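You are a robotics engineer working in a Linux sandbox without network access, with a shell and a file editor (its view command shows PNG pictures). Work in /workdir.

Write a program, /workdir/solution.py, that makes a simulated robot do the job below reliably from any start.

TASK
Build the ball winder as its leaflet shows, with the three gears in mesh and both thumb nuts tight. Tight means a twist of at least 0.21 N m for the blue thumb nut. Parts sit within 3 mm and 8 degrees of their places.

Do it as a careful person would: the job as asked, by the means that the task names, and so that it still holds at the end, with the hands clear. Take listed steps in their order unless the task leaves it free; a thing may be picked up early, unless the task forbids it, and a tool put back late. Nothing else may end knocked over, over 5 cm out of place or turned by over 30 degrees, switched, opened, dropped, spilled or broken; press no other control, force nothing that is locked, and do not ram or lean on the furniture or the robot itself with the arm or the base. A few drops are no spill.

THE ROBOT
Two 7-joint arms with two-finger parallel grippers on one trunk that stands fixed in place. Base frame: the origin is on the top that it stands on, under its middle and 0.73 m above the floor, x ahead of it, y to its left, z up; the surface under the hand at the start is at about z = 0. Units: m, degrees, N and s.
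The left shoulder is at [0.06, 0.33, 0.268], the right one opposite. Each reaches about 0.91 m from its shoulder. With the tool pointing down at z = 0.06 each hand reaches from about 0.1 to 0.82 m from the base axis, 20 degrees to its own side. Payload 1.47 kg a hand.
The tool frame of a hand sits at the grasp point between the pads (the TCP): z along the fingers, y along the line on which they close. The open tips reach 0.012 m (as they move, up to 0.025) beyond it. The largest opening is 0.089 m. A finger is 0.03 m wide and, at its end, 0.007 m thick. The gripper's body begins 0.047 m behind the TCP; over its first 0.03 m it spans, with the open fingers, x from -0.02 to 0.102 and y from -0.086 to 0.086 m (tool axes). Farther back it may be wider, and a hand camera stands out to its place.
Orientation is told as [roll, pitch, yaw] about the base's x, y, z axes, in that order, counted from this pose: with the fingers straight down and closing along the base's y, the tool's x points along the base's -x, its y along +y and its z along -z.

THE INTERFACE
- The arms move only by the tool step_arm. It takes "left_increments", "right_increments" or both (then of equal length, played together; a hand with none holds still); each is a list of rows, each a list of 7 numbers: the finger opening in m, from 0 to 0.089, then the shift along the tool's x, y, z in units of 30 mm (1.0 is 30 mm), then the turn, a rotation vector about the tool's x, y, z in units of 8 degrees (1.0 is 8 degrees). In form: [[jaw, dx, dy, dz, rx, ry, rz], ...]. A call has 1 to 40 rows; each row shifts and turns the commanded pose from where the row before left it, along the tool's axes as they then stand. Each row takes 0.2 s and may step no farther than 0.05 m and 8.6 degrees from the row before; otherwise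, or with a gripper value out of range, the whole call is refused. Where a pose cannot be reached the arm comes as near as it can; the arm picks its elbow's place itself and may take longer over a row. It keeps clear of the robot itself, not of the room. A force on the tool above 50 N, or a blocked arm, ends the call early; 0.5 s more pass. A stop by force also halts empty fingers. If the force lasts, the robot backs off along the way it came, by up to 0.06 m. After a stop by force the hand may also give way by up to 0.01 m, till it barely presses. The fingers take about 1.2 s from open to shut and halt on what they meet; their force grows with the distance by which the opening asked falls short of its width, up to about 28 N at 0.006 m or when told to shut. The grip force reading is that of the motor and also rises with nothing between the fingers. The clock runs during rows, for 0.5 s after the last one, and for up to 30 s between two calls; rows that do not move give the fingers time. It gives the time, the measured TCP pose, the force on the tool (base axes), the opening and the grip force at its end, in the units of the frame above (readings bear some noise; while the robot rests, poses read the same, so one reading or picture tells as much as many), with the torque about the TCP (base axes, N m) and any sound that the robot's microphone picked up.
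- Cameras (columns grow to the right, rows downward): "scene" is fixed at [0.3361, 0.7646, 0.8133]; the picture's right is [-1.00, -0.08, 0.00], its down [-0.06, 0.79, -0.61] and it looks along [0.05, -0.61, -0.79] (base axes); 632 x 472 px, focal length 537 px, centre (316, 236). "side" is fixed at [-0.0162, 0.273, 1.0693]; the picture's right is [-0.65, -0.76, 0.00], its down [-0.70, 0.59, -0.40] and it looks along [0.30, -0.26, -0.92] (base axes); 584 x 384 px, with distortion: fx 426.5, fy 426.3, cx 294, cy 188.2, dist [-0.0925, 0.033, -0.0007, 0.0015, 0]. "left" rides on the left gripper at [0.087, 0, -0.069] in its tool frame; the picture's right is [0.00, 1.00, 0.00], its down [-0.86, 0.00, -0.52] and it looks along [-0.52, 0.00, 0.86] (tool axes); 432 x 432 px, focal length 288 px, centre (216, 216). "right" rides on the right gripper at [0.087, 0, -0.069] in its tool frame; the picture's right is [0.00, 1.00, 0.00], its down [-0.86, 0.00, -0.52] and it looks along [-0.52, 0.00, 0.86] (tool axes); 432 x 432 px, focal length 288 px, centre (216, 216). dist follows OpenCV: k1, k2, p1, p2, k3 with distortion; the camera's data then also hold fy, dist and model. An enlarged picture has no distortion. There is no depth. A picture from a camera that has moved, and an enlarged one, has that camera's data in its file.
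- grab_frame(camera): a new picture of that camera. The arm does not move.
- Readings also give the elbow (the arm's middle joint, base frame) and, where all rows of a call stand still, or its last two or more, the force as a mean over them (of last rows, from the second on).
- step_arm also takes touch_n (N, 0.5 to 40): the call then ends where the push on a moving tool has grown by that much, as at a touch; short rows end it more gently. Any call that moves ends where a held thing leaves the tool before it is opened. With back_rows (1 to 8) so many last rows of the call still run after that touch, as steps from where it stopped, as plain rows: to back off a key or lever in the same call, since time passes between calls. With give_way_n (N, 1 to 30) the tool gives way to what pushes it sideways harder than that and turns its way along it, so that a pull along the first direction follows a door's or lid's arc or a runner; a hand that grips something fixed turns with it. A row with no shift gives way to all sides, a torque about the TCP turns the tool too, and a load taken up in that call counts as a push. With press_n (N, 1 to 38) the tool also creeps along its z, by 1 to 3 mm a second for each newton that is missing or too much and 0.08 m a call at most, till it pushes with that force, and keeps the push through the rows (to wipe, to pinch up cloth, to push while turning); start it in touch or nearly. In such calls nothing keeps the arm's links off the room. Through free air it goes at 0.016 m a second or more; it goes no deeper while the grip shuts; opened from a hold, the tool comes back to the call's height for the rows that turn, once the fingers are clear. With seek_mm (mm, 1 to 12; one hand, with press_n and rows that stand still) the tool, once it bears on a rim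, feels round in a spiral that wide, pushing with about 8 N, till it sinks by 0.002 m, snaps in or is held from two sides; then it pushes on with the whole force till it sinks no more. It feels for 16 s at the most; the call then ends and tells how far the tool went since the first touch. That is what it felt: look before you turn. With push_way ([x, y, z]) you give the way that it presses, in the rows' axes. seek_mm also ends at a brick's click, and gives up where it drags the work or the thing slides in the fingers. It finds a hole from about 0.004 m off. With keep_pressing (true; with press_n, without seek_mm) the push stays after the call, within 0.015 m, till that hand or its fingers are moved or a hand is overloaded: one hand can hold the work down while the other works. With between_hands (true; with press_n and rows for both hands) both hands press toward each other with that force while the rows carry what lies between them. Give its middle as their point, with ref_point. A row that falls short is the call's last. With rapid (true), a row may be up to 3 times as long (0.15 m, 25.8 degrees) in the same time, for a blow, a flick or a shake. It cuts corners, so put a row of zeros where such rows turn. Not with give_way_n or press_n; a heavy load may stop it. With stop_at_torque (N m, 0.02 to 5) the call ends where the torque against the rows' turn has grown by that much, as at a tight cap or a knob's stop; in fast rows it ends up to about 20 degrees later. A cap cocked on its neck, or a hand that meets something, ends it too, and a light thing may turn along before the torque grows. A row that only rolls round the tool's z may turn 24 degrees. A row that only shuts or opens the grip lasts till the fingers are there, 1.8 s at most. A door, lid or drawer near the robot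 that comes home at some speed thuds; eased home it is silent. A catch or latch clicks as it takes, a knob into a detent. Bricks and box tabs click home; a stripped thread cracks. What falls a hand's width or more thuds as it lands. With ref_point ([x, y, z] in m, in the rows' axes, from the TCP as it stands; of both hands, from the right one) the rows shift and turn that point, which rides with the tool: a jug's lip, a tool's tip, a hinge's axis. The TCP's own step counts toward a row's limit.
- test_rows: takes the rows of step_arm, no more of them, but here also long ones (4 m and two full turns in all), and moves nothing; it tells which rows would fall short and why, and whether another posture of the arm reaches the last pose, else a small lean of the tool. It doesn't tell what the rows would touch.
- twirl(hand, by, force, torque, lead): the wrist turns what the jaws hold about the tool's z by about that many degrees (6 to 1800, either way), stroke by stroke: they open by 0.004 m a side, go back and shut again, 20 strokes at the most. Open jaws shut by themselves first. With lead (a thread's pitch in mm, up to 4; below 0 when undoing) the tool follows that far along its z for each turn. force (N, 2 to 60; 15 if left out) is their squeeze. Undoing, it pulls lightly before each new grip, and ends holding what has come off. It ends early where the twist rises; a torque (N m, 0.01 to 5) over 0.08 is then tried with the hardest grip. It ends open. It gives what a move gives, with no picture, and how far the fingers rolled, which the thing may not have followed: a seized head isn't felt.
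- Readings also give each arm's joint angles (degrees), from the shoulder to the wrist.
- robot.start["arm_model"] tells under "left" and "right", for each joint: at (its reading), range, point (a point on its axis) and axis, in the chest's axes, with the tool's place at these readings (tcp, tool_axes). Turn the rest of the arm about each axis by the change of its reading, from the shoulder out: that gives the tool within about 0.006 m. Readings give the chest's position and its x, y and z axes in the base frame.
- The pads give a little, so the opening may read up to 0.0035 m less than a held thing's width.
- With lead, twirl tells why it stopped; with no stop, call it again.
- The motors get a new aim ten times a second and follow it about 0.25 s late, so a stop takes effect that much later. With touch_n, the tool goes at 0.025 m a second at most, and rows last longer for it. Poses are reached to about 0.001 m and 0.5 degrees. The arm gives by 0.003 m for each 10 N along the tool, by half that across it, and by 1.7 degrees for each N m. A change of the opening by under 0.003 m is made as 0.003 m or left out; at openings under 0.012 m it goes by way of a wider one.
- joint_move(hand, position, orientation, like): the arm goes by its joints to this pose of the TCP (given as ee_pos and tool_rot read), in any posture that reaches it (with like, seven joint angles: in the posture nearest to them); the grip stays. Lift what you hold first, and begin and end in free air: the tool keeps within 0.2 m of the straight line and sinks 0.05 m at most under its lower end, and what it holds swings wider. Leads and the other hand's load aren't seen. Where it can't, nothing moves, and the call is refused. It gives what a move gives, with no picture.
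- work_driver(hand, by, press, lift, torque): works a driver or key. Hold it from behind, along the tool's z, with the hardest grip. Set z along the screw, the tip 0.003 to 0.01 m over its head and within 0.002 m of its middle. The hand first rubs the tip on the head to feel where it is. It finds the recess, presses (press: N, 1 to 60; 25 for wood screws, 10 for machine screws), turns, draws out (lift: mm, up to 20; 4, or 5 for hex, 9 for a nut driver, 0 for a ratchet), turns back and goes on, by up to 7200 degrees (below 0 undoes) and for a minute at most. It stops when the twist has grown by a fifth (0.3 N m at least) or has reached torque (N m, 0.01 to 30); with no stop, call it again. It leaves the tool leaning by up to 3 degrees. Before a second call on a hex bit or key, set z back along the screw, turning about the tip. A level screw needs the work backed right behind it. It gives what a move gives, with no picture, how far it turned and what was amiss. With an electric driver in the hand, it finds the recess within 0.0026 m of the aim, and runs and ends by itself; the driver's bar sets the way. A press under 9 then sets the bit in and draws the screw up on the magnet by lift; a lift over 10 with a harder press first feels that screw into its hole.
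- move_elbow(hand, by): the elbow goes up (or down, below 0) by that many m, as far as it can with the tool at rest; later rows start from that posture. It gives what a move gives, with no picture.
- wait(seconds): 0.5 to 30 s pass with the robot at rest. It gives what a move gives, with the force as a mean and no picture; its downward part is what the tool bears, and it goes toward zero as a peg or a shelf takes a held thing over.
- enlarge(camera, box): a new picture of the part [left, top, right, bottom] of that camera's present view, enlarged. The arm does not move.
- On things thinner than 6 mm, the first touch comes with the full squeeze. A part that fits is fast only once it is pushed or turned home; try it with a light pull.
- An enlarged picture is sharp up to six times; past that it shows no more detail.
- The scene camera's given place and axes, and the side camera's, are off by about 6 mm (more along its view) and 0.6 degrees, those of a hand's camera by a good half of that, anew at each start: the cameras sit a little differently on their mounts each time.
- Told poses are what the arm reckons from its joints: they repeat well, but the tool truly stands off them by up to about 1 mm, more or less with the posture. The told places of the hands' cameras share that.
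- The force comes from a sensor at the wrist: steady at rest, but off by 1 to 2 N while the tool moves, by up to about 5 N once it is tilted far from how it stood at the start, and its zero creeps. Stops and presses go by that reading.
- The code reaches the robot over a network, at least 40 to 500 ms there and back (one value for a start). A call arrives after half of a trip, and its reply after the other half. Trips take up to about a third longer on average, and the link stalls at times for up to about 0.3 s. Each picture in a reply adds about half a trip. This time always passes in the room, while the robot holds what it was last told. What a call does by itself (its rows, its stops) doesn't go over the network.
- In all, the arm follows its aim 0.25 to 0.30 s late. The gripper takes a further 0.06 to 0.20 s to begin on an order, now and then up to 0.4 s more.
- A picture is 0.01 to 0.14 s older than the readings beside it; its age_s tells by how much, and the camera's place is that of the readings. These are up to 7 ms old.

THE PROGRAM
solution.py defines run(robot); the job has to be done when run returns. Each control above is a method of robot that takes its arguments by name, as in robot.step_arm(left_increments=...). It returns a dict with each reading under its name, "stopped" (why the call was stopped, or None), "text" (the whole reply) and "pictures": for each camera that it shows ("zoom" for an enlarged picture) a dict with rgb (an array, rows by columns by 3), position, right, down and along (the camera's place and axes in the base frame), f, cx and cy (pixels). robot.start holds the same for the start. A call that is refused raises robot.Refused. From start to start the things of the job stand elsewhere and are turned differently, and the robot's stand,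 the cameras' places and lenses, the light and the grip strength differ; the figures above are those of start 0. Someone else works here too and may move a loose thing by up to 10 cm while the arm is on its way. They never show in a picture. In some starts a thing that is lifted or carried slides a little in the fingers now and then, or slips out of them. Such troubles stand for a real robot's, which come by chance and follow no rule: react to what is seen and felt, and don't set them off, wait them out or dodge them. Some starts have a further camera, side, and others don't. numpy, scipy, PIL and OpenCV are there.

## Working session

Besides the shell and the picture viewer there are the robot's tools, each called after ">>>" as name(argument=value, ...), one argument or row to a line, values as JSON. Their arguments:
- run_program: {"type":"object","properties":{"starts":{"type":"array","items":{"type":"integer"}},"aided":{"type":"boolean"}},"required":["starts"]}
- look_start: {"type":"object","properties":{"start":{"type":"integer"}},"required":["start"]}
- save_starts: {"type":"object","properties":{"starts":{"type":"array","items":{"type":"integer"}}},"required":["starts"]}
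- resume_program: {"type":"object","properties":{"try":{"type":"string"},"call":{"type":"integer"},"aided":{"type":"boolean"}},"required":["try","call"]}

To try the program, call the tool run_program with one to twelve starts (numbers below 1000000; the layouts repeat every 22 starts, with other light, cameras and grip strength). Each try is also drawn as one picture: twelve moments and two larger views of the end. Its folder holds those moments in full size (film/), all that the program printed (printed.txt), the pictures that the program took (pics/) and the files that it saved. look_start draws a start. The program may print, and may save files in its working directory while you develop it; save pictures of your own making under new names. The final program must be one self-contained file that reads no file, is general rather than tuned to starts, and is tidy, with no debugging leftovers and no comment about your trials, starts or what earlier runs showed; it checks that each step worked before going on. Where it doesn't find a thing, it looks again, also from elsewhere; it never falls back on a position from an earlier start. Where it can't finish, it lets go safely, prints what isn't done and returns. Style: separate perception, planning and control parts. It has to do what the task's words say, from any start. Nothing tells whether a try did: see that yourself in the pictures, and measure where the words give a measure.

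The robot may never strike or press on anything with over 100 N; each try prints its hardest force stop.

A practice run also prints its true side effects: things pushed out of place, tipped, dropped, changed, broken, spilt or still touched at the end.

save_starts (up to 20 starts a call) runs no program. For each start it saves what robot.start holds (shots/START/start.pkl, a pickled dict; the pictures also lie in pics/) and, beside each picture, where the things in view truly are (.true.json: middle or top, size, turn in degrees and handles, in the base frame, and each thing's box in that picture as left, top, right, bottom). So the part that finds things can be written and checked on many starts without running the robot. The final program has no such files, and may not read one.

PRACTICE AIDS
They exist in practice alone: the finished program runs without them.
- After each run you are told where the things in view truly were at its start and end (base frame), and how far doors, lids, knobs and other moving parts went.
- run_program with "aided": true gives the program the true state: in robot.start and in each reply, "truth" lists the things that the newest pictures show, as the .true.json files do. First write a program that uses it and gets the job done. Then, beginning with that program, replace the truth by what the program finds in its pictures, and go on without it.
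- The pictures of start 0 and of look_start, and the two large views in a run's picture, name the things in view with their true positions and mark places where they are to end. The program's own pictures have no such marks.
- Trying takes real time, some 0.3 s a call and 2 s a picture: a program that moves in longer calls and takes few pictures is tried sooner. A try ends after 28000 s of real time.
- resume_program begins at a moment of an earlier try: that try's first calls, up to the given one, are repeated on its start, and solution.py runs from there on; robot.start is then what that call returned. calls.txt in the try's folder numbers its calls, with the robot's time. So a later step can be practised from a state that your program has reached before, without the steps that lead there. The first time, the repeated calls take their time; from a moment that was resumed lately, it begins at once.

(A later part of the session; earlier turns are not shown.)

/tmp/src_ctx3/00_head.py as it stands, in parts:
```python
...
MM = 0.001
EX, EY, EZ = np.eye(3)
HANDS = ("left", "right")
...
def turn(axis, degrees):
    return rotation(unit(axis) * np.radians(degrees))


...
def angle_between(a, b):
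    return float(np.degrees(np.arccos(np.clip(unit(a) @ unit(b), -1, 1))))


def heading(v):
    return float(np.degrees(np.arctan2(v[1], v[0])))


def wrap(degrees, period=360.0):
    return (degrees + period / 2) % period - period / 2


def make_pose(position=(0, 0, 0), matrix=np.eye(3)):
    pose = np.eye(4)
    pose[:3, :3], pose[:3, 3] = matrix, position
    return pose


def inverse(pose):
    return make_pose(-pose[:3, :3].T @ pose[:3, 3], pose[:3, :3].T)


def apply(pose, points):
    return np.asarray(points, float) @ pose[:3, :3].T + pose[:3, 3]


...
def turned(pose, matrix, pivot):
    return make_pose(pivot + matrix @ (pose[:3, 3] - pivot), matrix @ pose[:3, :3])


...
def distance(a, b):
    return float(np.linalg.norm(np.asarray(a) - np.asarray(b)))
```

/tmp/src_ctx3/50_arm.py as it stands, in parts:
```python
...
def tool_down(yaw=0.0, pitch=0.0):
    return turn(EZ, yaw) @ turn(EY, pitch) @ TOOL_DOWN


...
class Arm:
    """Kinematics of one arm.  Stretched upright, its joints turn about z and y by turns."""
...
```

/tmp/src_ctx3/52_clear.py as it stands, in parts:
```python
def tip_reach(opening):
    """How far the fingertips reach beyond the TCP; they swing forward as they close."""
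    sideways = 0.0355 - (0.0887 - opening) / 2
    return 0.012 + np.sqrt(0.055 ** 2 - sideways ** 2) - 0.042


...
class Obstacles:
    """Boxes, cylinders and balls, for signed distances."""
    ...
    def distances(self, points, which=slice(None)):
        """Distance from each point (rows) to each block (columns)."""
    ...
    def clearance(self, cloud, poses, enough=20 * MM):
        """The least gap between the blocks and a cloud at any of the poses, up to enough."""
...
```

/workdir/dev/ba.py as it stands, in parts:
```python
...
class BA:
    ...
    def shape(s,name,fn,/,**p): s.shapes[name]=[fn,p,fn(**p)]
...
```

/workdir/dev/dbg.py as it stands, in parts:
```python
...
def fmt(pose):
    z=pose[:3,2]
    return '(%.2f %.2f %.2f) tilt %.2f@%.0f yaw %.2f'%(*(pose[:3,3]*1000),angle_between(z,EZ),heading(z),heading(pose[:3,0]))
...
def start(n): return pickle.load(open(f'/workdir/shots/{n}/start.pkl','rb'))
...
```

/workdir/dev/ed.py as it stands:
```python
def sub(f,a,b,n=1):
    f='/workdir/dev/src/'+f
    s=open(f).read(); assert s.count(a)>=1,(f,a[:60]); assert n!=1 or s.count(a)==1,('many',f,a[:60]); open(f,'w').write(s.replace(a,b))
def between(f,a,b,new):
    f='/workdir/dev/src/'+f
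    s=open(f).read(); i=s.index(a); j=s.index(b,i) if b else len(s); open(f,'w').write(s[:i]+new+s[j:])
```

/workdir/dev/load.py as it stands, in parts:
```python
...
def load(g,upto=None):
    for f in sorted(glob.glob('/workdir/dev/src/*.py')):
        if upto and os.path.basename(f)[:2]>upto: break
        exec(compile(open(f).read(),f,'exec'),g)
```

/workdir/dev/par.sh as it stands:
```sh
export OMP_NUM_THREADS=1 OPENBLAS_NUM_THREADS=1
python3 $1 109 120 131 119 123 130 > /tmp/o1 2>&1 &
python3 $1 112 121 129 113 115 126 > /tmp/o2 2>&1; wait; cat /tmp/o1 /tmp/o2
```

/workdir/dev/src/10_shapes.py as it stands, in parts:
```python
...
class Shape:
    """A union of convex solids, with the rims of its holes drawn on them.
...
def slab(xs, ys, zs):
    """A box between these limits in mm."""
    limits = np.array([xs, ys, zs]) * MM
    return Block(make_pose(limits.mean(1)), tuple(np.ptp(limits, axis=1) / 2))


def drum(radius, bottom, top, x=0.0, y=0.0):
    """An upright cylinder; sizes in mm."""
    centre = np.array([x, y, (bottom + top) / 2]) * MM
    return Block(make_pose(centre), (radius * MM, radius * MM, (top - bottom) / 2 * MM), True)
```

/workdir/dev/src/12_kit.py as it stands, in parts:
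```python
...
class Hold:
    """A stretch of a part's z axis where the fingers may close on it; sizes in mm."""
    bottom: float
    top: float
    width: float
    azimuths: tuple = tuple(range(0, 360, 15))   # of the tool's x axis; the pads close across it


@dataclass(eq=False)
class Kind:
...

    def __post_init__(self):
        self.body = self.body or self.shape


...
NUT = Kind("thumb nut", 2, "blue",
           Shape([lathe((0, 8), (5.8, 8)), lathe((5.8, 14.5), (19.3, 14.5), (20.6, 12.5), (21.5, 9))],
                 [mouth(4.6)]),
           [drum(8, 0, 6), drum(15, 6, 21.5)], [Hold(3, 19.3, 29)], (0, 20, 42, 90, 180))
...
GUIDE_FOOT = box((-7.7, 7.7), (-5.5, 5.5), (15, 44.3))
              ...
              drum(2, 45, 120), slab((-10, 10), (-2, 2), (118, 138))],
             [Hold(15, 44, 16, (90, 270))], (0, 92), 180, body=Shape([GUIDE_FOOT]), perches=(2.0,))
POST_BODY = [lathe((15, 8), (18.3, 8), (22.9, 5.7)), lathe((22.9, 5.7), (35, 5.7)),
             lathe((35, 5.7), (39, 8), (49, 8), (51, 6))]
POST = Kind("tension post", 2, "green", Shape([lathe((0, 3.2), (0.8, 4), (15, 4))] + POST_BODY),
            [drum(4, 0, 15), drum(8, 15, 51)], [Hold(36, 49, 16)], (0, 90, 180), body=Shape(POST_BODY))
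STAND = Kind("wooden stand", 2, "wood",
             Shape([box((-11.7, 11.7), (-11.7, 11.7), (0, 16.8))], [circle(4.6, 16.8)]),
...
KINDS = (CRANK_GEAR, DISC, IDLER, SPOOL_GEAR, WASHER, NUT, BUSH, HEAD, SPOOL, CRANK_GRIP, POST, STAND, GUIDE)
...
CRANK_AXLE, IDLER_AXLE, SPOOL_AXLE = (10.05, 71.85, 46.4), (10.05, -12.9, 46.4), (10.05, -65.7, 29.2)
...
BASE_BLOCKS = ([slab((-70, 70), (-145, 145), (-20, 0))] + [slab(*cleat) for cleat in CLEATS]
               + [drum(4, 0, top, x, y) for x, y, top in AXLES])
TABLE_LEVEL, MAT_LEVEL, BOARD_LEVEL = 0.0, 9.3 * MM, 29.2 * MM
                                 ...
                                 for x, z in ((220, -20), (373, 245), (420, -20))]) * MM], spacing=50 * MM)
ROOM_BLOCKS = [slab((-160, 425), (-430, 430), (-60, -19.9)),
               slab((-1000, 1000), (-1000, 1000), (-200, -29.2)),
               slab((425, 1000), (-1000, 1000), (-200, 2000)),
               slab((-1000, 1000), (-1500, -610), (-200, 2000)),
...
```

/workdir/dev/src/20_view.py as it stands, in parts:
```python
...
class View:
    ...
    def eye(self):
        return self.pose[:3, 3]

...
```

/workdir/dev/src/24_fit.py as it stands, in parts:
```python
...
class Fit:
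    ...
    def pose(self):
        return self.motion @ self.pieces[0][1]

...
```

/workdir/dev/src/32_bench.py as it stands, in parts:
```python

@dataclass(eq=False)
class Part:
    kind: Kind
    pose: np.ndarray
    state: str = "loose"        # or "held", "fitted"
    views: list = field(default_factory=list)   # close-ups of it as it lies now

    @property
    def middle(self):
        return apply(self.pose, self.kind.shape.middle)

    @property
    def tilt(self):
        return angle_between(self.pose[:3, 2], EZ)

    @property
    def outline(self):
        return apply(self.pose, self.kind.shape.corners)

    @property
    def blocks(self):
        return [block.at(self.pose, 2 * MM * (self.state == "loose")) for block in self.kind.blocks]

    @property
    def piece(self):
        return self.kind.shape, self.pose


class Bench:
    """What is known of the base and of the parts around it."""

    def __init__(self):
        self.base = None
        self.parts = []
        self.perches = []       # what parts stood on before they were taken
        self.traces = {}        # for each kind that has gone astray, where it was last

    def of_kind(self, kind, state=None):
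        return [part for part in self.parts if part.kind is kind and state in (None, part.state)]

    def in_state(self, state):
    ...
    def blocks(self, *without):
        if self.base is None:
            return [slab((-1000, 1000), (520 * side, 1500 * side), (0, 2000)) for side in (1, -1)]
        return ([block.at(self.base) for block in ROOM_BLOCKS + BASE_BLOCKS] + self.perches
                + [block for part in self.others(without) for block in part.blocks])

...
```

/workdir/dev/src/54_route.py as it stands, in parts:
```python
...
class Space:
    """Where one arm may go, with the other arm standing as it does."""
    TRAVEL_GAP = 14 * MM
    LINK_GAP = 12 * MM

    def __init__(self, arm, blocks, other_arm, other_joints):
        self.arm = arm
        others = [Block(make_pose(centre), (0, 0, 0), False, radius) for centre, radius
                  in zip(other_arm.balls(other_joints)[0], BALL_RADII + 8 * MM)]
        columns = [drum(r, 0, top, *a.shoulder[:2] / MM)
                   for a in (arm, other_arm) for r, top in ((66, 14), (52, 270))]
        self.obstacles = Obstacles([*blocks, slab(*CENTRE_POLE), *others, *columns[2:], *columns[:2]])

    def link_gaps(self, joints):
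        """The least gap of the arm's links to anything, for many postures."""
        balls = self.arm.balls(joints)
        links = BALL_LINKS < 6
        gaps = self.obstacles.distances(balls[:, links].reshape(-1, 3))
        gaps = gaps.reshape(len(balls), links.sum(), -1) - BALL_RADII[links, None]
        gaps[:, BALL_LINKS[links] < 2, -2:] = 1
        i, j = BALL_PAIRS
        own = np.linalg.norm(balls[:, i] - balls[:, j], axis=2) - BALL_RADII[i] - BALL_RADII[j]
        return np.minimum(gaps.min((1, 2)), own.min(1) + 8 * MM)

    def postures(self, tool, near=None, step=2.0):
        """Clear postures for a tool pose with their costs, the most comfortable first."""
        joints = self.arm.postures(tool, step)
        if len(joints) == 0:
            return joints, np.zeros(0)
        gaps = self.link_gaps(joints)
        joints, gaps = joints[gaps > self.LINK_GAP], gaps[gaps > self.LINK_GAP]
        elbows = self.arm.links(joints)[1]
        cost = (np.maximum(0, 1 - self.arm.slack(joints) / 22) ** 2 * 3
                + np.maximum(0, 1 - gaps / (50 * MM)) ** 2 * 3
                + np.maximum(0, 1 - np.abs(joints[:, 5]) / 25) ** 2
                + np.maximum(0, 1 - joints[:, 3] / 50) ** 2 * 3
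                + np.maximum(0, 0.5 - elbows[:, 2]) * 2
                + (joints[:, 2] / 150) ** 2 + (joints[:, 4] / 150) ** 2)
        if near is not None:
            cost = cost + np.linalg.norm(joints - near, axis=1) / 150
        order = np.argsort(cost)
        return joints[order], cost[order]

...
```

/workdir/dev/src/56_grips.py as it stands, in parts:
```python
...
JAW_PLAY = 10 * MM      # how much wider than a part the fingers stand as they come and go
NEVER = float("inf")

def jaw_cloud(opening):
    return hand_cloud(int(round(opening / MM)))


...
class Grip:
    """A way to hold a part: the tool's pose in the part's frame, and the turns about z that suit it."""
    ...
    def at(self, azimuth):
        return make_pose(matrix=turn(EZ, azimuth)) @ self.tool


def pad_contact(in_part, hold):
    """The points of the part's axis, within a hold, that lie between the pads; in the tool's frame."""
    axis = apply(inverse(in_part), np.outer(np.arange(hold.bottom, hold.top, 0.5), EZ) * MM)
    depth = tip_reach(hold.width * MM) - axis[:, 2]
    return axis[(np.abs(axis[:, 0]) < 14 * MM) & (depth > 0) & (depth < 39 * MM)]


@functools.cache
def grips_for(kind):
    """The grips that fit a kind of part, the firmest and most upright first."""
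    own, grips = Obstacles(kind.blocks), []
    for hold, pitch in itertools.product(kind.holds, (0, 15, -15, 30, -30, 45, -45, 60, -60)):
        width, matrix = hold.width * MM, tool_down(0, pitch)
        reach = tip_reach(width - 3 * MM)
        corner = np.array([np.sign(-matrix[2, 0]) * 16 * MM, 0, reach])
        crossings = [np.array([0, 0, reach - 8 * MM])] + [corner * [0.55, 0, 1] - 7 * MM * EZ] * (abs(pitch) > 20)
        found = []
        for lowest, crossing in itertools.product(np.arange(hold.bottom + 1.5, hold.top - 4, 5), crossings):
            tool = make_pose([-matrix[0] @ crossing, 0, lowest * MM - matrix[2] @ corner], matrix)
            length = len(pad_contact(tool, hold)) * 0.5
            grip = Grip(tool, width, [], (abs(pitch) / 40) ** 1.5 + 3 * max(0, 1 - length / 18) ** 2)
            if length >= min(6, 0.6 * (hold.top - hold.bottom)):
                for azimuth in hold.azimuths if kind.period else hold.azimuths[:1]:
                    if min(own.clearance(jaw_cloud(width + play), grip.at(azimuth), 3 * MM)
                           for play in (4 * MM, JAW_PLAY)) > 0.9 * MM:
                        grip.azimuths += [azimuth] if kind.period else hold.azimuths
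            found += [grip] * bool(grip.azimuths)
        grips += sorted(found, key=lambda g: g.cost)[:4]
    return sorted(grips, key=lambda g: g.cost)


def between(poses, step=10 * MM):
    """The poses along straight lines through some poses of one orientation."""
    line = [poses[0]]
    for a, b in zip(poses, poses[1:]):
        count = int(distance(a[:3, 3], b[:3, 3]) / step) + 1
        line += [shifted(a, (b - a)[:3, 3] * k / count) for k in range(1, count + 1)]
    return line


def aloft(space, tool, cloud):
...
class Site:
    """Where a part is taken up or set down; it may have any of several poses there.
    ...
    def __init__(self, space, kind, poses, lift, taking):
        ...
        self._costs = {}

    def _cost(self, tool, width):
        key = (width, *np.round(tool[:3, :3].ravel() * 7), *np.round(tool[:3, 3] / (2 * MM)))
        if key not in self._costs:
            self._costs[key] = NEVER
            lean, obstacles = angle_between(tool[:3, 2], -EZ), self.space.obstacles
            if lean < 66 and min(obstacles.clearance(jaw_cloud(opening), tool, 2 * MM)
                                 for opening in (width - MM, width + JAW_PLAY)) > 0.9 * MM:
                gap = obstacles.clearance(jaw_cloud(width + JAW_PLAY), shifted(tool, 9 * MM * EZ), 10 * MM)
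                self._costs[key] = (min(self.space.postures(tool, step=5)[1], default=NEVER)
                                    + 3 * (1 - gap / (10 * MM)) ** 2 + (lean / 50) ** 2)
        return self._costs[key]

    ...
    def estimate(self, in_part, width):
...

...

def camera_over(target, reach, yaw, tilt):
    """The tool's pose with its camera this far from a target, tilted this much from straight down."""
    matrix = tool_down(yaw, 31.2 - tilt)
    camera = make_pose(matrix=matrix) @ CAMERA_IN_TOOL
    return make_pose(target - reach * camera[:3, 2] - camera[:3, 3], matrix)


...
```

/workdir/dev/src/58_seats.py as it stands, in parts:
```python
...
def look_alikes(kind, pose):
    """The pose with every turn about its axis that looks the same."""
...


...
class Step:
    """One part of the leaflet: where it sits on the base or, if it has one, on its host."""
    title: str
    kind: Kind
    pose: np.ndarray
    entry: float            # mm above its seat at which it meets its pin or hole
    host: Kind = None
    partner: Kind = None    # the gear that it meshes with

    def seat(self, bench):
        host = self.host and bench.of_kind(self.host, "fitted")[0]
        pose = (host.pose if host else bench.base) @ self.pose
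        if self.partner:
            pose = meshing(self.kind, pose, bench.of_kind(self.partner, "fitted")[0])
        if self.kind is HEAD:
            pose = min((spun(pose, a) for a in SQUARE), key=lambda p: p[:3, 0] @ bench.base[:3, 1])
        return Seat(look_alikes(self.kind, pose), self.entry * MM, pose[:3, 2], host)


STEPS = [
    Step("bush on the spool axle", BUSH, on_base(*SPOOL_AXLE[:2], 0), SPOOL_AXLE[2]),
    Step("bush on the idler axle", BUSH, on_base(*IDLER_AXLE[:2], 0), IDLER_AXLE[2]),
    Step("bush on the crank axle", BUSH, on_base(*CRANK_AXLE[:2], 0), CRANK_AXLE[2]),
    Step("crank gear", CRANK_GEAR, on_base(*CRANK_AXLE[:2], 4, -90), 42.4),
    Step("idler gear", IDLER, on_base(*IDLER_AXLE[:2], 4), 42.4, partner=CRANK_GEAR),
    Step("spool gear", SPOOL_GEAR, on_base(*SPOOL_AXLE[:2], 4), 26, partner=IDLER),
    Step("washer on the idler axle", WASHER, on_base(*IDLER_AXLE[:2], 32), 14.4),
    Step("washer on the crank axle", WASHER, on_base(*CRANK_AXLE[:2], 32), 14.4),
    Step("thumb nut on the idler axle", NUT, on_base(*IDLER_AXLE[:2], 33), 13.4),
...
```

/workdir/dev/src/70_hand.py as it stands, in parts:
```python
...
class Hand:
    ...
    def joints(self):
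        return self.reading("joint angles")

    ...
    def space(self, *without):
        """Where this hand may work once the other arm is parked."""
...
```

```bash
cd /workdir/dev; python3 - <<'E'
from ed import *
sub('54_route.py','''        columns = [drum(r, 0, top, *a.shoulder[:2] / MM)
                   for a in (arm, other_arm) for r, top in ((66, 14), (52, 270))]
''','''        columns = [drum(r, 0, top, *a.shoulder[:2] / MM)
                   for a in (arm, other_arm) for r, top in ((74, 22), (68, 270))]
''')
sub('54_route.py','''                + np.maximum(0, 1 - joints[:, 3] / 50) ** 2 * 3
''','''                + np.maximum(0, 1 - joints[:, 3] / 50) ** 2 * 3
                + np.maximum(0, (joints[:, 3] - 140) / 10) ** 2
                + np.maximum(0, (np.abs(joints[:, 4]) - 75) / 35) ** 2
''')
between('56_grips.py','def pad_contact','def between(','''def pad_contact(in_part, hold):
    """How many mm of the part's axis, within a hold, lie between the pads."""
    axis = apply(inverse(in_part), np.outer(np.arange(hold.bottom, hold.top, 0.5), EZ) * MM)
    depth = tip_reach(hold.width * MM) - axis[:, 2]
    return 0.5 * np.sum((np.abs(axis[:, 0]) < 14 * MM) & (depth > 0) & (depth < 39 * MM))


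def tool_poses_on(hold, pitch):
    """Tool poses, in the part's frame, that lay the pads across a hold at this pitch to its axis."""
    if abs(pitch) > 90:
        upended = turned(np.eye(4), turn(EY, 180), (hold.bottom + hold.top) / 2 * MM * EZ)
        return [upended @ tool for tool in tool_poses_on(hold, wrap(pitch + 180))]
    matrix, reach = tool_down(0, pitch), tip_reach((hold.width - 3) * MM)
    corner = np.array([np.sign(-matrix[2, 0]) * 16 * MM, 0, reach])
    crossings = [(reach - 8 * MM) * EZ]
    if abs(pitch) > 20:
        crossings.append(corner * [0.55, 0, 1] - 7 * MM * EZ if abs(pitch) < 80 else (reach - 5 * MM) * EZ)
    return [make_pose([-matrix[0] @ crossing, 0, lowest * MM - matrix[2] @ corner], matrix)
            for lowest in np.arange(hold.bottom + 1.5 - 10 * (abs(pitch) > 70), hold.top - 4, 5)
            for crossing in crossings]


@functools.cache
def grips_for(kind, pitch):
    """The best few grips on a kind of part with the fingers at this pitch to its axis."""
    own, grips = Obstacles(kind.blocks), []
    for hold in kind.holds:
        width, found = hold.width * MM, []
        for tool in tool_poses_on(hold, pitch):
            length = pad_contact(tool, hold)
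            grip = Grip(tool, width, [], min(abs(pitch) / 40, 2) ** 1.5 + 3 * max(0, 1 - length / 18) ** 2 + hold.cost)
            if length >= min(6, 0.6 * (hold.top - hold.bottom)):
                for azimuth in hold.azimuths if kind.period else hold.azimuths[:1]:
                    if min(own.clearance(jaw_cloud(width + play), grip.at(azimuth), 3 * MM)
                           for play in (4 * MM, JAW_PLAY)) > 0.9 * MM:
                        grip.azimuths += [azimuth] if kind.period else hold.azimuths
            found += [grip] * bool(grip.azimuths)
        grips += sorted(found, key=lambda g: g.cost)[:4]
    return grips


def grips_between(kind, tilt, new_tilt, steepest=180):
    """The grips that can take a part from one tilt to another, the firmest and most upright first."""
    pitches = [pitch for pitch in range(-165, 181, 15) if abs(pitch) <= steepest
               and max(abs(abs(pitch) - tilt), abs(abs(pitch) - new_tilt)) < MOST_LEAN]
    return sorted((grip for pitch in pitches for grip in grips_for(kind, pitch)), key=lambda g: g.cost)


''')
sub('56_grips.py','NEVER = float("inf")','MOST_LEAN = 66.0        # how far the fingers may lean from straight down at a part\nNEVER = float("inf")')
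sub('56_grips.py','if lean < 66 and min(','if lean < MOST_LEAN and not self.space.bars(tool) and min(')
sub('54_route.py','''    def __init__(self, arm, blocks, other_arm, other_joints):
        self.arm = arm
''','''    def __init__(self, arm, blocks, other_arm, other_joints, barred=()):
        self.arm, self.barred = arm, barred
''')
sub('54_route.py','''    def link_gaps(self''','''    def bars(self, tool):
        """Whether the tool has come to grief at much the same pose."""
        return any(distance(tool[:3, 3], pose[:3, 3]) < 12 * MM
                   and np.linalg.norm(tool[:3, :3] - pose[:3, :3]) < 0.5 for pose in self.barred)

    def link_gaps(self''')
sub('12_kit.py','''the pads close across it
''','''the pads close across it
    cost: float = 0.0
''')
sub('12_kit.py','[Hold(15, 44, 16, (90, 270))]','[Hold(15, 44, 16, (90, 270)), Hold(15, 44, 11, (0, 180), 0.5)]')
E
grep -n "HEAD = " -A8 src/12_kit.py | tail -12
```

```text
66-            [drum(13, 0, 4), drum(7, 4, 30)], [Hold(5, 29.4, 14)], (0, 24, 102, 180))
67-CRANK_PIN = moved(lathe((12, 3), (50.8, 3), (52, 1.8)), -41)
--
93:HEAD = Kind("spool head", 1, "wood",
94-            Shape([HEAD_BLOCK, apply(PIN_ON_HEAD, lathe((-1, 4), (56.2, 4), (57.7, 2.5)))]),
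95-            [slab((-19, 19), (-19, 19), (0, 50)), slab((-21, 21), (-19, 19), (-14, 0)).at(PIN_ON_HEAD),
96-             drum(4, 0, 58).at(PIN_ON_HEAD)],
97-            [Hold(0, 56, 38, (0, 180)), Hold(0, 47, 38, (90, 270))], (0, 15, 90), 360,
98-            body=Shape([HEAD_BLOCK]))
99-DISC = Kind("spool disc", 1, "red",
100-            Shape([lathe((0, 40), (4.2, 40), count=64), lathe((4.2, 11), (19.6, 11))], [circle(4.25, 19.6)]),
101-            [drum(40, 0, 4.5), drum(11, 4.5, 20)], [Hold(4.5, 19.6, 22)], (0, 11, 152, 180))
```

```bash
cd /workdir/dev; python3 - <<'E'
from ed import *
between('56_grips.py','@dataclass\nclass Seat:','def camera_over','''@dataclass
class Seat:
    """Where a part goes: poses that are all as good, and how far above them it meets its pin or hole."""
    poses: list
    entry: float
    axis: np.ndarray

    @property
    def tilt(self):
        return angle_between(self.poses[0][:3, 2], EZ)

    def site(self, space, kind):
        return Site(space, kind, self.poses, self.axis * (self.entry + 12 * MM), False)


def resting_seat(kind, spot, tilt, toward=0.0):
    """A seat on bare ground, with the part's axis tilted this much toward a heading."""
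    poses = []
    for spin in range(0, 360, 90 if tilt and kind.period and not kind.teeth else 15):
        matrix = turn(EZ, toward) @ turn(EY, tilt) @ turn(EZ, spin)
        offset = np.append((matrix @ kind.shape.middle)[:2], (kind.shape.corners @ matrix[2]).min())
        poses.append(make_pose(spot - offset, matrix))
    return Seat(poses, 15 * MM, EZ)


def resting_seats(kind, spots, tilt):
    return [resting_seat(kind, spot, tilt, toward)
            for spot in spots for toward in (range(0, 360, 45) if tilt else [0])]


def free_spots(bench, part, count=3):
    """Places on the mat with room to set a part down and take it up again, the best first."""
    grid = np.array(list(itertools.product(np.arange(-0.1, 0.15, 0.02), np.arange(-0.36, 0.37, 0.02), [0])))
    spots = apply(bench.base, grid) * [1, 1, 0] + MAT_LEVEL * EZ
    things = Obstacles(bench.blocks(part)[len(GROUND_BLOCKS):])
    room = np.min([things.distances(spots + height * EZ).min(1) for height in (0.01, 0.05, 0.1)], axis=0)
    merit = (np.minimum(room, 0.05 + part.kind.shape.reach) - 0.08 * np.abs(spots[:, 0] - 0.36)
             - 0.04 * np.linalg.norm(spots - part.middle, axis=1))
    merit[room < part.kind.shape.reach + 8 * MM] = -NEVER
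    chosen = []
    while len(chosen) < count and merit.max() > -NEVER:
        chosen.append(spots[merit.argmax()])
        merit[np.linalg.norm(spots - chosen[-1], axis=1) < 0.09] = -NEVER
    return chosen


@dataclass
class Transfer:
    """A part, the hand and grip that take it, and the seat that they take it to."""
    part: Part
    hand: str
    in_part: np.ndarray
    width: float
    pick: Visit
    seat: Seat
    cost: float


class Errand:
    """Plans the moves of one part from where it lies, given each hand's space."""

    def __init__(self, spaces, part):
        self.spaces, self.part = spaces, part
        self.picks = {hand: Site(space, part.kind, [part.pose], 30 * MM * EZ, True) for hand, space in spaces.items()}

    def to(self, seat, steepest=180):
        """The best transfer straight to a seat, or None."""
        kind, best = self.part.kind, None
        places = {hand: seat.site(space, kind) for hand, space in self.spaces.items()}
        for grip in grips_between(kind, self.part.tilt, seat.tilt, steepest):
            if best and best.cost < grip.cost + 3:
                break
            options = []
            for (hand, pick), azimuth in itertools.product(self.picks.items(), grip.azimuths):
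                cost = pick.estimate(grip.at(azimuth), grip.width)
                if cost < NEVER:
                    cost += grip.cost + places[hand].estimate(grip.at(azimuth), grip.width)
                    options.append((cost, hand, azimuth))
            for cost, hand, azimuth in sorted(options)[:5]:
                if cost >= (best.cost if best else NEVER):
                    break
                visit = self.picks[hand].visit(grip.at(azimuth), grip.width)
                if visit and places[hand].visit(grip.at(azimuth), grip.width):
                    best = Transfer(self.part, hand, grip.at(azimuth), grip.width, visit, seat, cost)
        return best

    def to_stand(self, spots):
        """A transfer that stands the part upright at one of the spots, or None."""
        seats = resting_seats(self.part.kind, spots, 0) if self.part.kind.stands else []
        return next(filter(None, map(self.to, seats)), None)

    def by_way_of(self, spots, seat, steepest):
        """The first transfer of a way to a seat that leads over one of the spots, or None."""
        kind, transfer = self.part.kind, self.to_stand(spots)
        for rest in resting_seats(kind, spots, kind.lies) if kind.lies and not transfer else ():
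            transfer = self.to(rest)
            if transfer:
                onward = Errand(self.spaces, Part(kind, rest.poses[0]))
                if onward.to(seat, steepest) or onward.to_stand(spots):
                    return transfer
                transfer = None
        return transfer


''')
sub('12_kit.py','''    def __post_init__(self):
        self.body = self.body or self.shape
''','''    stands: bool = True     # whether it can safely be stood on the mat

    def __post_init__(self):
        self.body = self.body or self.shape

    @property
    def lies(self):
        """The tilt at which it lies on its side, if it does."""
        return next((tilt for tilt in self.rests if 80 < tilt < 110 and not self.teeth), None)
''')
sub('12_kit.py','body=Shape([GUIDE_FOOT]), perches=(2.0,))','\n             body=Shape([GUIDE_FOOT]), perches=(2.0, 0.0), stands=False)')
sub('12_kit.py','(0, 90, 180), body=Shape(POST_BODY))','(0, 90, 180),\n            body=Shape(POST_BODY), stands=False)')
sub('12_kit.py','''ROOM_BLOCKS = [slab((-160, 425), (-430, 430), (-60, -19.9)),
               slab((-1000, 1000), (-1000, 1000), (-200, -29.2)),
               slab((425''','''GROUND_BLOCKS = [slab((-160, 425), (-430, 430), (-60, -19.9)), slab((-1000, 1000), (-1000, 1000), (-200, -29.2))]
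ROOM_BLOCKS = [slab((425''')
sub('32_bench.py','ROOM_BLOCKS + BASE_BLOCKS','GROUND_BLOCKS + ROOM_BLOCKS + BASE_BLOCKS')
sub('58_seats.py',', pose[:3, 2], host)',', pose[:3, 2])')
sub('58_seats.py','''*IDLER_AXLE[:2], 32), 14.4)''','''*IDLER_AXLE[:2], 30), 16.4)''')
sub('58_seats.py','''*CRANK_AXLE[:2], 32), 14.4)''','''*CRANK_AXLE[:2], 30), 16.4)''')
E
cat > t21.py <<'E'
from load import *; load(globals()); exec(open('dbg.py').read())
np.set_printoptions(precision=2,suppress=True,linewidth=170)
S=start(0); arms={h:Arm(S['arm_model'][h],np.array(S['chest position'])) for h in HANDS}
KN={k.name:k for k in KINDS}
def bench(n):
    base,parts=pickle.load(open(f'bench{n}.pkl','rb'))
    b=Bench();b.base=base;b.parts=[Part(KN[k],p) for k,p in parts];return b
OTHER={'left':'right','right':'left'}
def parkq(h):
    sg=1 if h=='left' else -1
    q0=np.array(S[OTHER[h]+'_joint angles'])
    return Space(arms[h],[slab((-1000,1000),(-1000,1000),(-200,200))],arms[OTHER[h]],q0).postures(make_pose([0.3,sg*0.38,0.38],tool_down(0,10)))[0][0]
PARK={h:parkq(h) for h in HANDS}
def pitch_of(in_part): return angle_between(in_part[:3,2],-EZ)
def spaces_for(b,part): return {h:Space(arms[h],b.blocks(part),arms[OTHER[h]],PARK[OTHER[h]]) for h in HANDS}
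def desc(tr): return ('%s cost %.1f pitch %.0f lean %.0f'%(tr.hand,tr.cost,pitch_of(tr.in_part),angle_between(tr.pick.contact[:3,2],-EZ)) if tr else 'NONE')
if __name__=='__main__':
  for n in [int(a) for a in sys.argv[1:]] or [109]:
    b=bench(n);print('==',n)
    for st in STEPS:
        seat=st.seat(b);t=time.time();res=[];steep=0 if st.kind is NUT else 180
        for part in b.of_kind(st.kind,'loose'):
            e=Errand(spaces_for(b,part),part);tr=e.to(seat,steep)
            res.append((tr.cost if tr else NEVER,tr,part,e))
        c,tr,part,e=min(res,key=lambda r:r[0])
        if len(sys.argv)<=2 or not tr or c>7 or pitch_of(tr.in_part)>20:
          print('%-28s'%st.title,fmt(part.pose),'|',desc(tr),'%.1fs'%(time.time()-t))
        if not tr:
            tr=e.by_way_of(free_spots(b,part),seat,steep);print('     staged',desc(tr),fmt(tr.seat.poses[0]) if tr else '','%.1fs'%(time.time()-t))
        part.pose=seat.poses[0];part.state='fitted'
E
time sh par.sh t21.py
```

```text
== 109
bush on the crank axle       (167.43 -0.24 12.24) tilt 100.53@178 yaw 0.12 | NONE 0.3s
     staged NONE  2.4s
spool gear                   (214.92 345.31 8.54) tilt 0.08@83 yaw 13.08 | left cost 4.8 pitch 45 lean 45 1.8s
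washer on the crank axle     (225.19 19.70 17.38) tilt 0.03@-18 yaw 0.00 | NONE 0.6s
     staged NONE  1.1s
thumb nut on the crank axle  (152.24 -356.91 13.72) tilt 88.20@3 yaw 1.27 | NONE 0.0s
     staged NONE  5.6s
inner tension post           (171.76 -217.32 0.02) tilt 0.13@27 yaw -0.00 | left cost 5.6 pitch 45 lean 45 9.8s
outer tension post           (178.85 -309.34 -0.04) tilt 0.03@93 yaw 0.00 | right cost 6.2 pitch 60 lean 60 4.6s
yarn guide                   (334.56 -390.31 11.31) tilt 0.10@-52 yaw 86.35 | right cost 6.9 pitch 30 lean 30 2.2s
== 120
bush on the idler axle       (178.21 273.48 5.04) tilt 24.44@180 yaw 0.00 | left cost 6.9 pitch 60 lean 51 12.0s
bush on the crank axle       (428.23 385.17 12.71) tilt 99.78@93 yaw -90.33 | NONE 0.2s
     staged NONE  2.3s
crank gear                   (295.46 355.75 9.34) tilt 0.16@69 yaw 147.66 | left cost 3.7 pitch 30 lean 30 1.9s
washer on the crank axle     (224.54 31.13 17.43) tilt 0.05@-11 yaw 0.00 | NONE 0.6s
     staged NONE  1.0s
thumb nut on the crank axle  (202.87 -215.95 9.20) tilt 0.01@-92 yaw -0.00 | right cost 8.9 pitch 0 lean 0 1.2s
outer tension post           (255.23 -454.41 9.30) tilt 0.01@-142 yaw -0.00 | right cost 3.5 pitch 30 lean 30 2.6s
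yarn guide                   (334.44 -438.67 11.40) tilt 0.15@-34 yaw 89.36 | right cost 7.0 pitch 30 lean 30 2.6s
== 131
bush on the crank axle       (166.69 0.40 11.95) tilt 101.06@179 yaw 0.06 | NONE 0.5s
     staged NONE  3.7s
spool gear                   (214.29 346.26 8.92) tilt 0.07@-145 yaw 13.05 | left cost 4.8 pitch 45 lean 45 1.8s
washer on the crank axle     (224.50 20.38 17.33) tilt 0.03@-16 yaw 0.00 | NONE 0.6s
     staged NONE  1.0s
thumb nut on the crank axle  (175.64 -356.22 13.54) tilt 86.25@177 yaw 169.38 | NONE 0.0s
     staged NONE  6.9s
inner tension post           (171.70 -216.84 0.06) tilt 0.12@36 yaw -0.00 | left cost 5.6 pitch 45 lean 45 11.7s
outer tension post           (179.16 -308.80 -0.00) tilt 0.07@121 yaw 0.00 | right cost 6.2 pitch 60 lean 60 5.9s
yarn guide                   (334.61 -389.54 11.40) tilt 0.24@-24 yaw 88.84 | right cost 6.8 pitch 30 lean 30 2.3s
== 119
bush on the spool axle       (174.68 230.47 9.57) tilt 0.07@-25 yaw 0.00 | right cost 1.6 pitch 30 lean 30 7.5s
crank gear                   (263.35 353.36 9.82) tilt 0.07@173 yaw 111.23 | left cost 6.4 pitch 45 lean 45 4.1s
spool gear                   (184.25 490.98 8.81) tilt 0.29@-121 yaw 24.72 | left cost 3.8 pitch 30 lean 30 0.6s
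washer on the crank axle     (174.65 180.09 17.36) tilt 0.02@60 yaw -0.00 | NONE 0.4s
     staged NONE  0.6s
spool disc                   (184.30 -330.22 9.23) tilt 0.19@-113 yaw -0.00 | right cost 5.5 pitch 45 lean 45 7.2s
winding spool                (139.78 -186.54 26.49) tilt 91.88@-177 yaw 1.33 | right cost 9.6 pitch 30 lean 63 3.7s
yarn guide                   (285.49 -290.28 11.42) tilt 0.02@-164 yaw 88.50 | left cost 2.2 pitch 30 lean 30 0.6s
== 123
bush on the crank axle       (215.40 444.66 9.31) tilt 0.08@-4 yaw 0.00 | left cost 3.5 pitch 30 lean 30 3.1s
washer on the crank axle     (223.35 130.49 17.39) tilt 0.02@-15 yaw 0.00 | NONE 0.3s
     staged NONE  0.6s
spool head                   (232.28 -326.95 9.23) tilt 0.18@59 yaw -70.73 | right cost 10.1 pitch 0 lean 0 1.1s
winding spool                (152.77 68.49 14.82) tilt 89.12@176 yaw 178.15 | right cost 5.1 pitch 90 lean 1 1.4s
yarn guide                   (333.23 -339.74 11.44) tilt 0.15@18 yaw 86.49 | right cost 6.4 pitch 30 lean 30 1.7s
== 130
washer on the crank axle     (224.82 179.40 17.40) tilt 0.10@-27 yaw 0.00 | NONE 0.3s
     staged NONE  0.6s
crank grip                   (211.01 488.17 9.25) tilt 0.10@-29 yaw 0.00 | left cost 2.7 pitch 30 lean 30 3.5s
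winding spool                (413.81 -363.36 13.91) tilt 87.05@-94 yaw -92.22 | right cost 4.7 pitch 75 lean 12 0.5s
yarn guide                   (334.79 -290.51 11.35) tilt 0.08@-105 yaw 89.63 | left cost 2.2 pitch 30 lean 30 0.9s
== 112
bush on the crank axle       (197.71 260.70 9.35) tilt 0.04@37 yaw -0.00 | right cost 1.7 pitch 30 lean 30 5.5s
washer on the crank axle     (224.39 128.81 17.42) tilt 0.05@-9 yaw 0.00 | NONE 0.6s
     staged NONE  1.2s
crank grip                   (208.13 383.68 9.31) tilt 0.24@-6 yaw 0.00 | left cost 4.1 pitch 45 lean 45 13.5s
inner tension post           (305.98 -350.76 9.28) tilt 0.07@-137 yaw -0.00 | right cost 10.0 pitch 15 lean 15 4.1s
outer tension post           (176.60 -68.24 9.27) tilt 90.96@177 yaw -1.50 | NONE 0.2s
     staged NONE  13.5s
yarn guide                   (334.83 -340.70 11.30) tilt 0.13@-46 yaw 90.58 | right cost 6.4 pitch 30 lean 30 3.6s
== 121
bush on the crank axle       (164.84 271.74 12.06) tilt 100.79@167 yaw -18.28 | NONE 0.5s
     staged NONE  4.0s
washer on the crank axle     (225.06 130.26 17.35) tilt 0.04@-9 yaw 0.00 | NONE 0.6s
     staged NONE  1.1s
thumb nut on the idler axle  (192.60 -216.43 9.02) tilt 0.07@-159 yaw -0.00 | right cost 9.8 pitch 0 lean 0 3.1s
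thumb nut on the crank axle  (300.11 -266.75 9.13) tilt 0.03@31 yaw -0.00 | NONE 2.0s
     staged left cost 3.5 pitch 30 lean 30 (364.63 -259.49 9.30) tilt 0.00@0 yaw 0.00 5.4s
yarn guide                   (335.11 -339.63 11.25) tilt 0.12@179 yaw 88.55 | right cost 6.3 pitch 30 lean 30 3.0s
== 129
bush on the crank axle       (466.87 489.16 12.42) tilt 100.01@98 yaw -90.74 | NONE 0.3s
     staged NONE  3.4s
washer on the crank axle     (225.23 128.79 17.49) tilt 0.05@-10 yaw 0.00 | NONE 0.6s
     staged NONE  1.1s
thumb nut on the crank axle  (361.32 -264.96 9.09) tilt 0.06@62 yaw -0.00 | NONE 1.9s
     staged left cost 1.1 pitch 15 lean 15 (385.01 -259.75 9.30) tilt 0.00@0 yaw 0.00 4.0s
outer tension post           (196.74 -314.25 9.26) tilt 0.02@42 yaw -0.00 | left cost 4.6 pitch 45 lean 45 3.6s
yarn guide                   (335.53 -340.21 11.28) tilt 0.09@171 yaw 88.87 | right cost 6.3 pitch 30 lean 30 2.7s
== 113
bush on the idler axle       (240.18 341.79 9.35) tilt 0.06@25 yaw -0.00 | right cost 2.1 pitch 30 lean 30 6.2s
washer on the crank axle     (174.24 19.40 17.47) tilt 0.03@-14 yaw 0.00 | NONE 0.6s
     staged NONE  1.0s
thumb nut on the idler axle  (166.14 197.65 9.15) tilt 0.04@-23 yaw 0.00 | left cost 10.3 pitch 0 lean 0 1.3s
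thumb nut on the crank axle  (131.92 26.51 7.38) tilt 43.21@179 yaw -179.99 | NONE 0.2s
     staged NONE  27.7s
spool disc                   (198.02 -451.92 8.24) tilt 10.40@-91 yaw -0.03 | right cost 3.5 pitch 30 lean 34 2.0s
yarn guide                   (284.19 -389.70 11.51) tilt 0.20@-43 yaw 90.15 | right cost 10.6 pitch 30 lean 30 1.9s
== 115
bush on the crank axle       (230.60 455.00 9.40) tilt 0.01@30 yaw -0.00 | left cost 3.1 pitch 30 lean 30 2.9s
washer on the crank axle     (175.21 180.28 17.52) tilt 0.02@-47 yaw 0.00 | NONE 0.3s
     staged NONE  0.4s
thumb nut on the crank axle  (121.13 201.28 0.10) tilt 0.04@-170 yaw -0.00 | NONE 0.1s
     staged left cost 6.5 pitch 45 lean 45 (356.06 309.64 9.30) tilt 0.00@0 yaw 0.00 6.2s
yarn guide                   (285.66 -290.28 11.35) tilt 0.08@-138 yaw 89.47 | left cost 2.3 pitch 30 lean 30 0.9s
== 126
bush on the idler axle       (211.67 380.38 4.10) tilt 22.38@89 yaw -0.09 | left cost 3.2 pitch 30 lean 45 9.8s
bush on the crank axle       (171.45 249.54 0.11) tilt 0.08@-1 yaw 0.00 | right cost 3.6 pitch 45 lean 45 7.1s
washer on the crank axle     (225.09 31.03 17.44) tilt 0.03@24 yaw -0.00 | NONE 0.6s
     staged NONE  1.0s
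outer tension post           (197.72 -274.15 9.29) tilt 0.03@172 yaw 0.00 | left cost 4.7 pitch 45 lean 45 4.3s
yarn guide                   (334.82 -438.93 11.43) tilt 0.07@-42 yaw 89.53 | right cost 7.0 pitch 30 lean 30 1.9s
real	4m48.280s
user	8m25.322s
sys	0m0.554s
```

```bash
cd /workdir/dev; python3 - <<'E'
from ed import *
between('56_grips.py','def tool_poses_on','def grips_between','''def tool_poses_on(hold, pitch, inset):
    """Tool poses, in the part's frame, that lay the pads across a hold at this pitch to its axis.

    The axis passes the pads' leading corner at the inset or, with none, runs through their middle line.
    """
    if abs(pitch) > 90:
        upended = turned(np.eye(4), turn(EY, 180), (hold.bottom + hold.top) / 2 * MM * EZ)
        return [upended @ tool for tool in tool_poses_on(hold, wrap(pitch + 180), inset)]
    matrix = tool_down(0, pitch)
    corner = np.array([np.sign(-matrix[2, 0]) * 16 * MM, 0, tip_reach((hold.width - 3) * MM)])
    crossing = corner - inset * MM * np.sign(corner) if inset else (corner[2] - 8 * MM) * EZ
    return [make_pose([-matrix[0] @ crossing, 0, lowest * MM - matrix[2] @ corner], matrix)
            for lowest in np.arange(hold.bottom + 1.5 - 10 * (abs(pitch) > 70), hold.top - 4, 4)]


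@functools.cache
def grips_for(kind, pitch):
    """The best few grips on a kind of part with the fingers at this pitch to its axis."""
    own, grips = Obstacles(kind.blocks), []
    for hold, inset in itertools.product(kind.holds, (0, 7, 5, 3.5) if 20 < abs(pitch) < 160 else [0]):
        width, found = hold.width * MM, []
        for tool in tool_poses_on(hold, pitch, inset):
            length = pad_contact(tool, hold)
            cost = min(abs(pitch) / 40, 2) ** 1.5 + 3 * max(0, 1 - length / 18) ** 2 + (inset and 2 / inset)
            grip = Grip(tool, width, [], cost + hold.cost)
            if length >= min(6, 0.6 * (hold.top - hold.bottom)):
                for azimuth in hold.azimuths if kind.period else hold.azimuths[:1]:
                    if min(own.clearance(jaw_cloud(width + play), grip.at(azimuth), 3 * MM)
                           for play in (4 * MM, JAW_PLAY)) > 0.9 * MM:
                        grip.azimuths += [azimuth] if kind.period else hold.azimuths
            found += [grip] * bool(grip.azimuths)
        grips += sorted(found, key=lambda g: g.cost)[:2 if inset else 3]
    return grips


''')
sub('54_route.py','(joints[:, 3] - 140) / 10) ** 2','(joints[:, 3] - 146) / 7) ** 2')
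sub('54_route.py','''        joints = self.arm.postures(tool, step)
        if len(joints) == 0:''','''        joints = self.arm.postures(tool, step)
        joints = joints[joints[:, 3] < self.MOST_BEND]
        if len(joints) == 0:''')
sub('54_route.py','''    LINK_GAP = 12 * MM
''','''    LINK_GAP = 12 * MM
    MOST_BEND = 159         # of the elbow
''')
sub('58_seats.py','''    partner: Kind = None    # the gear that it meshes with
''','''    partner: Kind = None    # the gear that it meshes with
    fall: float = 0.0       # mm above its seat at which it is let go, where the fingers have no room
''')
sub('58_seats.py','''        return Seat(look_alikes(self.kind, pose), self.entry * MM, pose[:3, 2])''','''        pose = pose @ make_pose(self.fall * MM * EZ)
        return Seat(look_alikes(self.kind, pose), (self.entry - self.fall) * MM, pose[:3, 2])''')
sub('58_seats.py','30), 16.4)','30), 16.4, fall=2)',2)
E
time sh par.sh t21.py | grep -B1 -E "==|NONE|staged" | grep -v '^--'
```

```text
== 109
bush on the crank axle       (167.43 -0.24 12.24) tilt 100.53@178 yaw 0.12 | NONE 0.4s
     staged NONE  6.0s
spool gear                   (214.92 345.31 8.54) tilt 0.08@83 yaw 13.08 | left cost 4.5 pitch 45 lean 45 1.9s
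thumb nut on the crank axle  (152.24 -356.91 13.72) tilt 88.20@3 yaw 1.27 | NONE 0.0s
     staged NONE  10.1s
yarn guide                   (334.56 -390.31 11.31) tilt 0.10@-52 yaw 86.35 | right cost 5.8 pitch 30 lean 30 5.2s
== 120
bush on the idler axle       (178.21 273.48 5.04) tilt 24.44@180 yaw 0.00 | left cost 6.7 pitch 60 lean 45 18.2s
bush on the crank axle       (428.23 385.17 12.71) tilt 99.78@93 yaw -90.33 | NONE 0.6s
     staged NONE  28.4s
yarn guide                   (334.44 -438.67 11.40) tilt 0.15@-34 yaw 89.36 | right cost 5.8 pitch 30 lean 30 1.7s
== 131
bush on the crank axle       (166.69 0.40 11.95) tilt 101.06@179 yaw 0.06 | NONE 0.4s
     staged NONE  4.4s
spool gear                   (214.29 346.26 8.92) tilt 0.07@-145 yaw 13.05 | left cost 4.5 pitch 45 lean 45 1.3s
thumb nut on the crank axle  (175.64 -356.22 13.54) tilt 86.25@177 yaw 169.38 | NONE 0.0s
     staged NONE  9.5s
yarn guide                   (334.61 -389.54 11.40) tilt 0.24@-24 yaw 88.84 | right cost 5.7 pitch 30 lean 30 3.4s
== 119
yarn guide                   (285.49 -290.28 11.42) tilt 0.02@-164 yaw 88.50 | left cost 2.2 pitch 30 lean 30 0.7s
== 123
yarn guide                   (333.23 -339.74 11.44) tilt 0.15@18 yaw 86.49 | right cost 6.0 pitch 30 lean 30 3.3s
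== 130
yarn guide                   (334.79 -290.51 11.35) tilt 0.08@-105 yaw 89.63 | left cost 2.2 pitch 30 lean 30 1.5s
== 112
inner tension post           (305.98 -350.76 9.28) tilt 0.07@-137 yaw -0.00 | right cost 9.3 pitch 15 lean 15 2.8s
outer tension post           (176.60 -68.24 9.27) tilt 90.96@177 yaw -1.50 | NONE 0.3s
     staged NONE  24.3s
yarn guide                   (334.83 -340.70 11.30) tilt 0.13@-46 yaw 90.58 | right cost 5.6 pitch 30 lean 30 5.4s
== 121
bush on the crank axle       (164.84 271.74 12.06) tilt 100.79@167 yaw -18.28 | NONE 0.7s
     staged NONE  7.7s
thumb nut on the idler axle  (192.60 -216.43 9.02) tilt 0.07@-159 yaw -0.00 | right cost 12.8 pitch 0 lean 0 4.0s
thumb nut on the crank axle  (300.11 -266.75 9.13) tilt 0.03@31 yaw -0.00 | NONE 2.6s
     staged right cost 3.5 pitch 30 lean 30 (364.63 -259.49 9.30) tilt 0.00@0 yaw 0.00 7.6s
yarn guide                   (335.11 -339.63 11.25) tilt 0.12@179 yaw 88.55 | right cost 5.8 pitch 30 lean 30 3.8s
== 129
bush on the crank axle       (466.87 489.16 12.42) tilt 100.01@98 yaw -90.74 | NONE 0.7s
     staged NONE  33.4s
thumb nut on the crank axle  (361.32 -264.96 9.09) tilt 0.06@62 yaw -0.00 | NONE 2.7s
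     staged right cost 0.9 pitch 15 lean 15 (385.01 -259.75 9.30) tilt 0.00@0 yaw 0.00 4.7s
yarn guide                   (335.53 -340.21 11.28) tilt 0.09@171 yaw 88.87 | right cost 5.8 pitch 30 lean 30 3.8s
== 113
bush on the idler axle       (240.18 341.79 9.35) tilt 0.06@25 yaw -0.00 | right cost 1.7 pitch 30 lean 30 3.9s
thumb nut on the idler axle  (166.14 197.65 9.15) tilt 0.04@-23 yaw 0.00 | NONE 1.0s
     staged right cost 0.9 pitch 15 lean 15 (354.68 209.34 9.30) tilt 0.00@0 yaw 0.00 1.9s
thumb nut on the crank axle  (131.92 26.51 7.38) tilt 43.21@179 yaw -179.99 | NONE 0.3s
     staged NONE  53.6s
yarn guide                   (284.19 -389.70 11.51) tilt 0.20@-43 yaw 90.15 | right cost 12.2 pitch 30 lean 30 2.8s
== 115
washer on the crank axle     (175.21 180.28 17.52) tilt 0.02@-47 yaw 0.00 | left cost 12.6 pitch 0 lean 0 0.6s
thumb nut on the crank axle  (121.13 201.28 0.10) tilt 0.04@-170 yaw -0.00 | NONE 0.3s
     staged left cost 6.2 pitch 45 lean 45 (356.06 309.64 9.30) tilt 0.00@0 yaw 0.00 9.8s
yarn guide                   (285.66 -290.28 11.35) tilt 0.08@-138 yaw 89.47 | left cost 2.2 pitch 30 lean 30 0.8s
== 126
real	5m54.816s
user	10m28.998s
sys	0m0.376s
```

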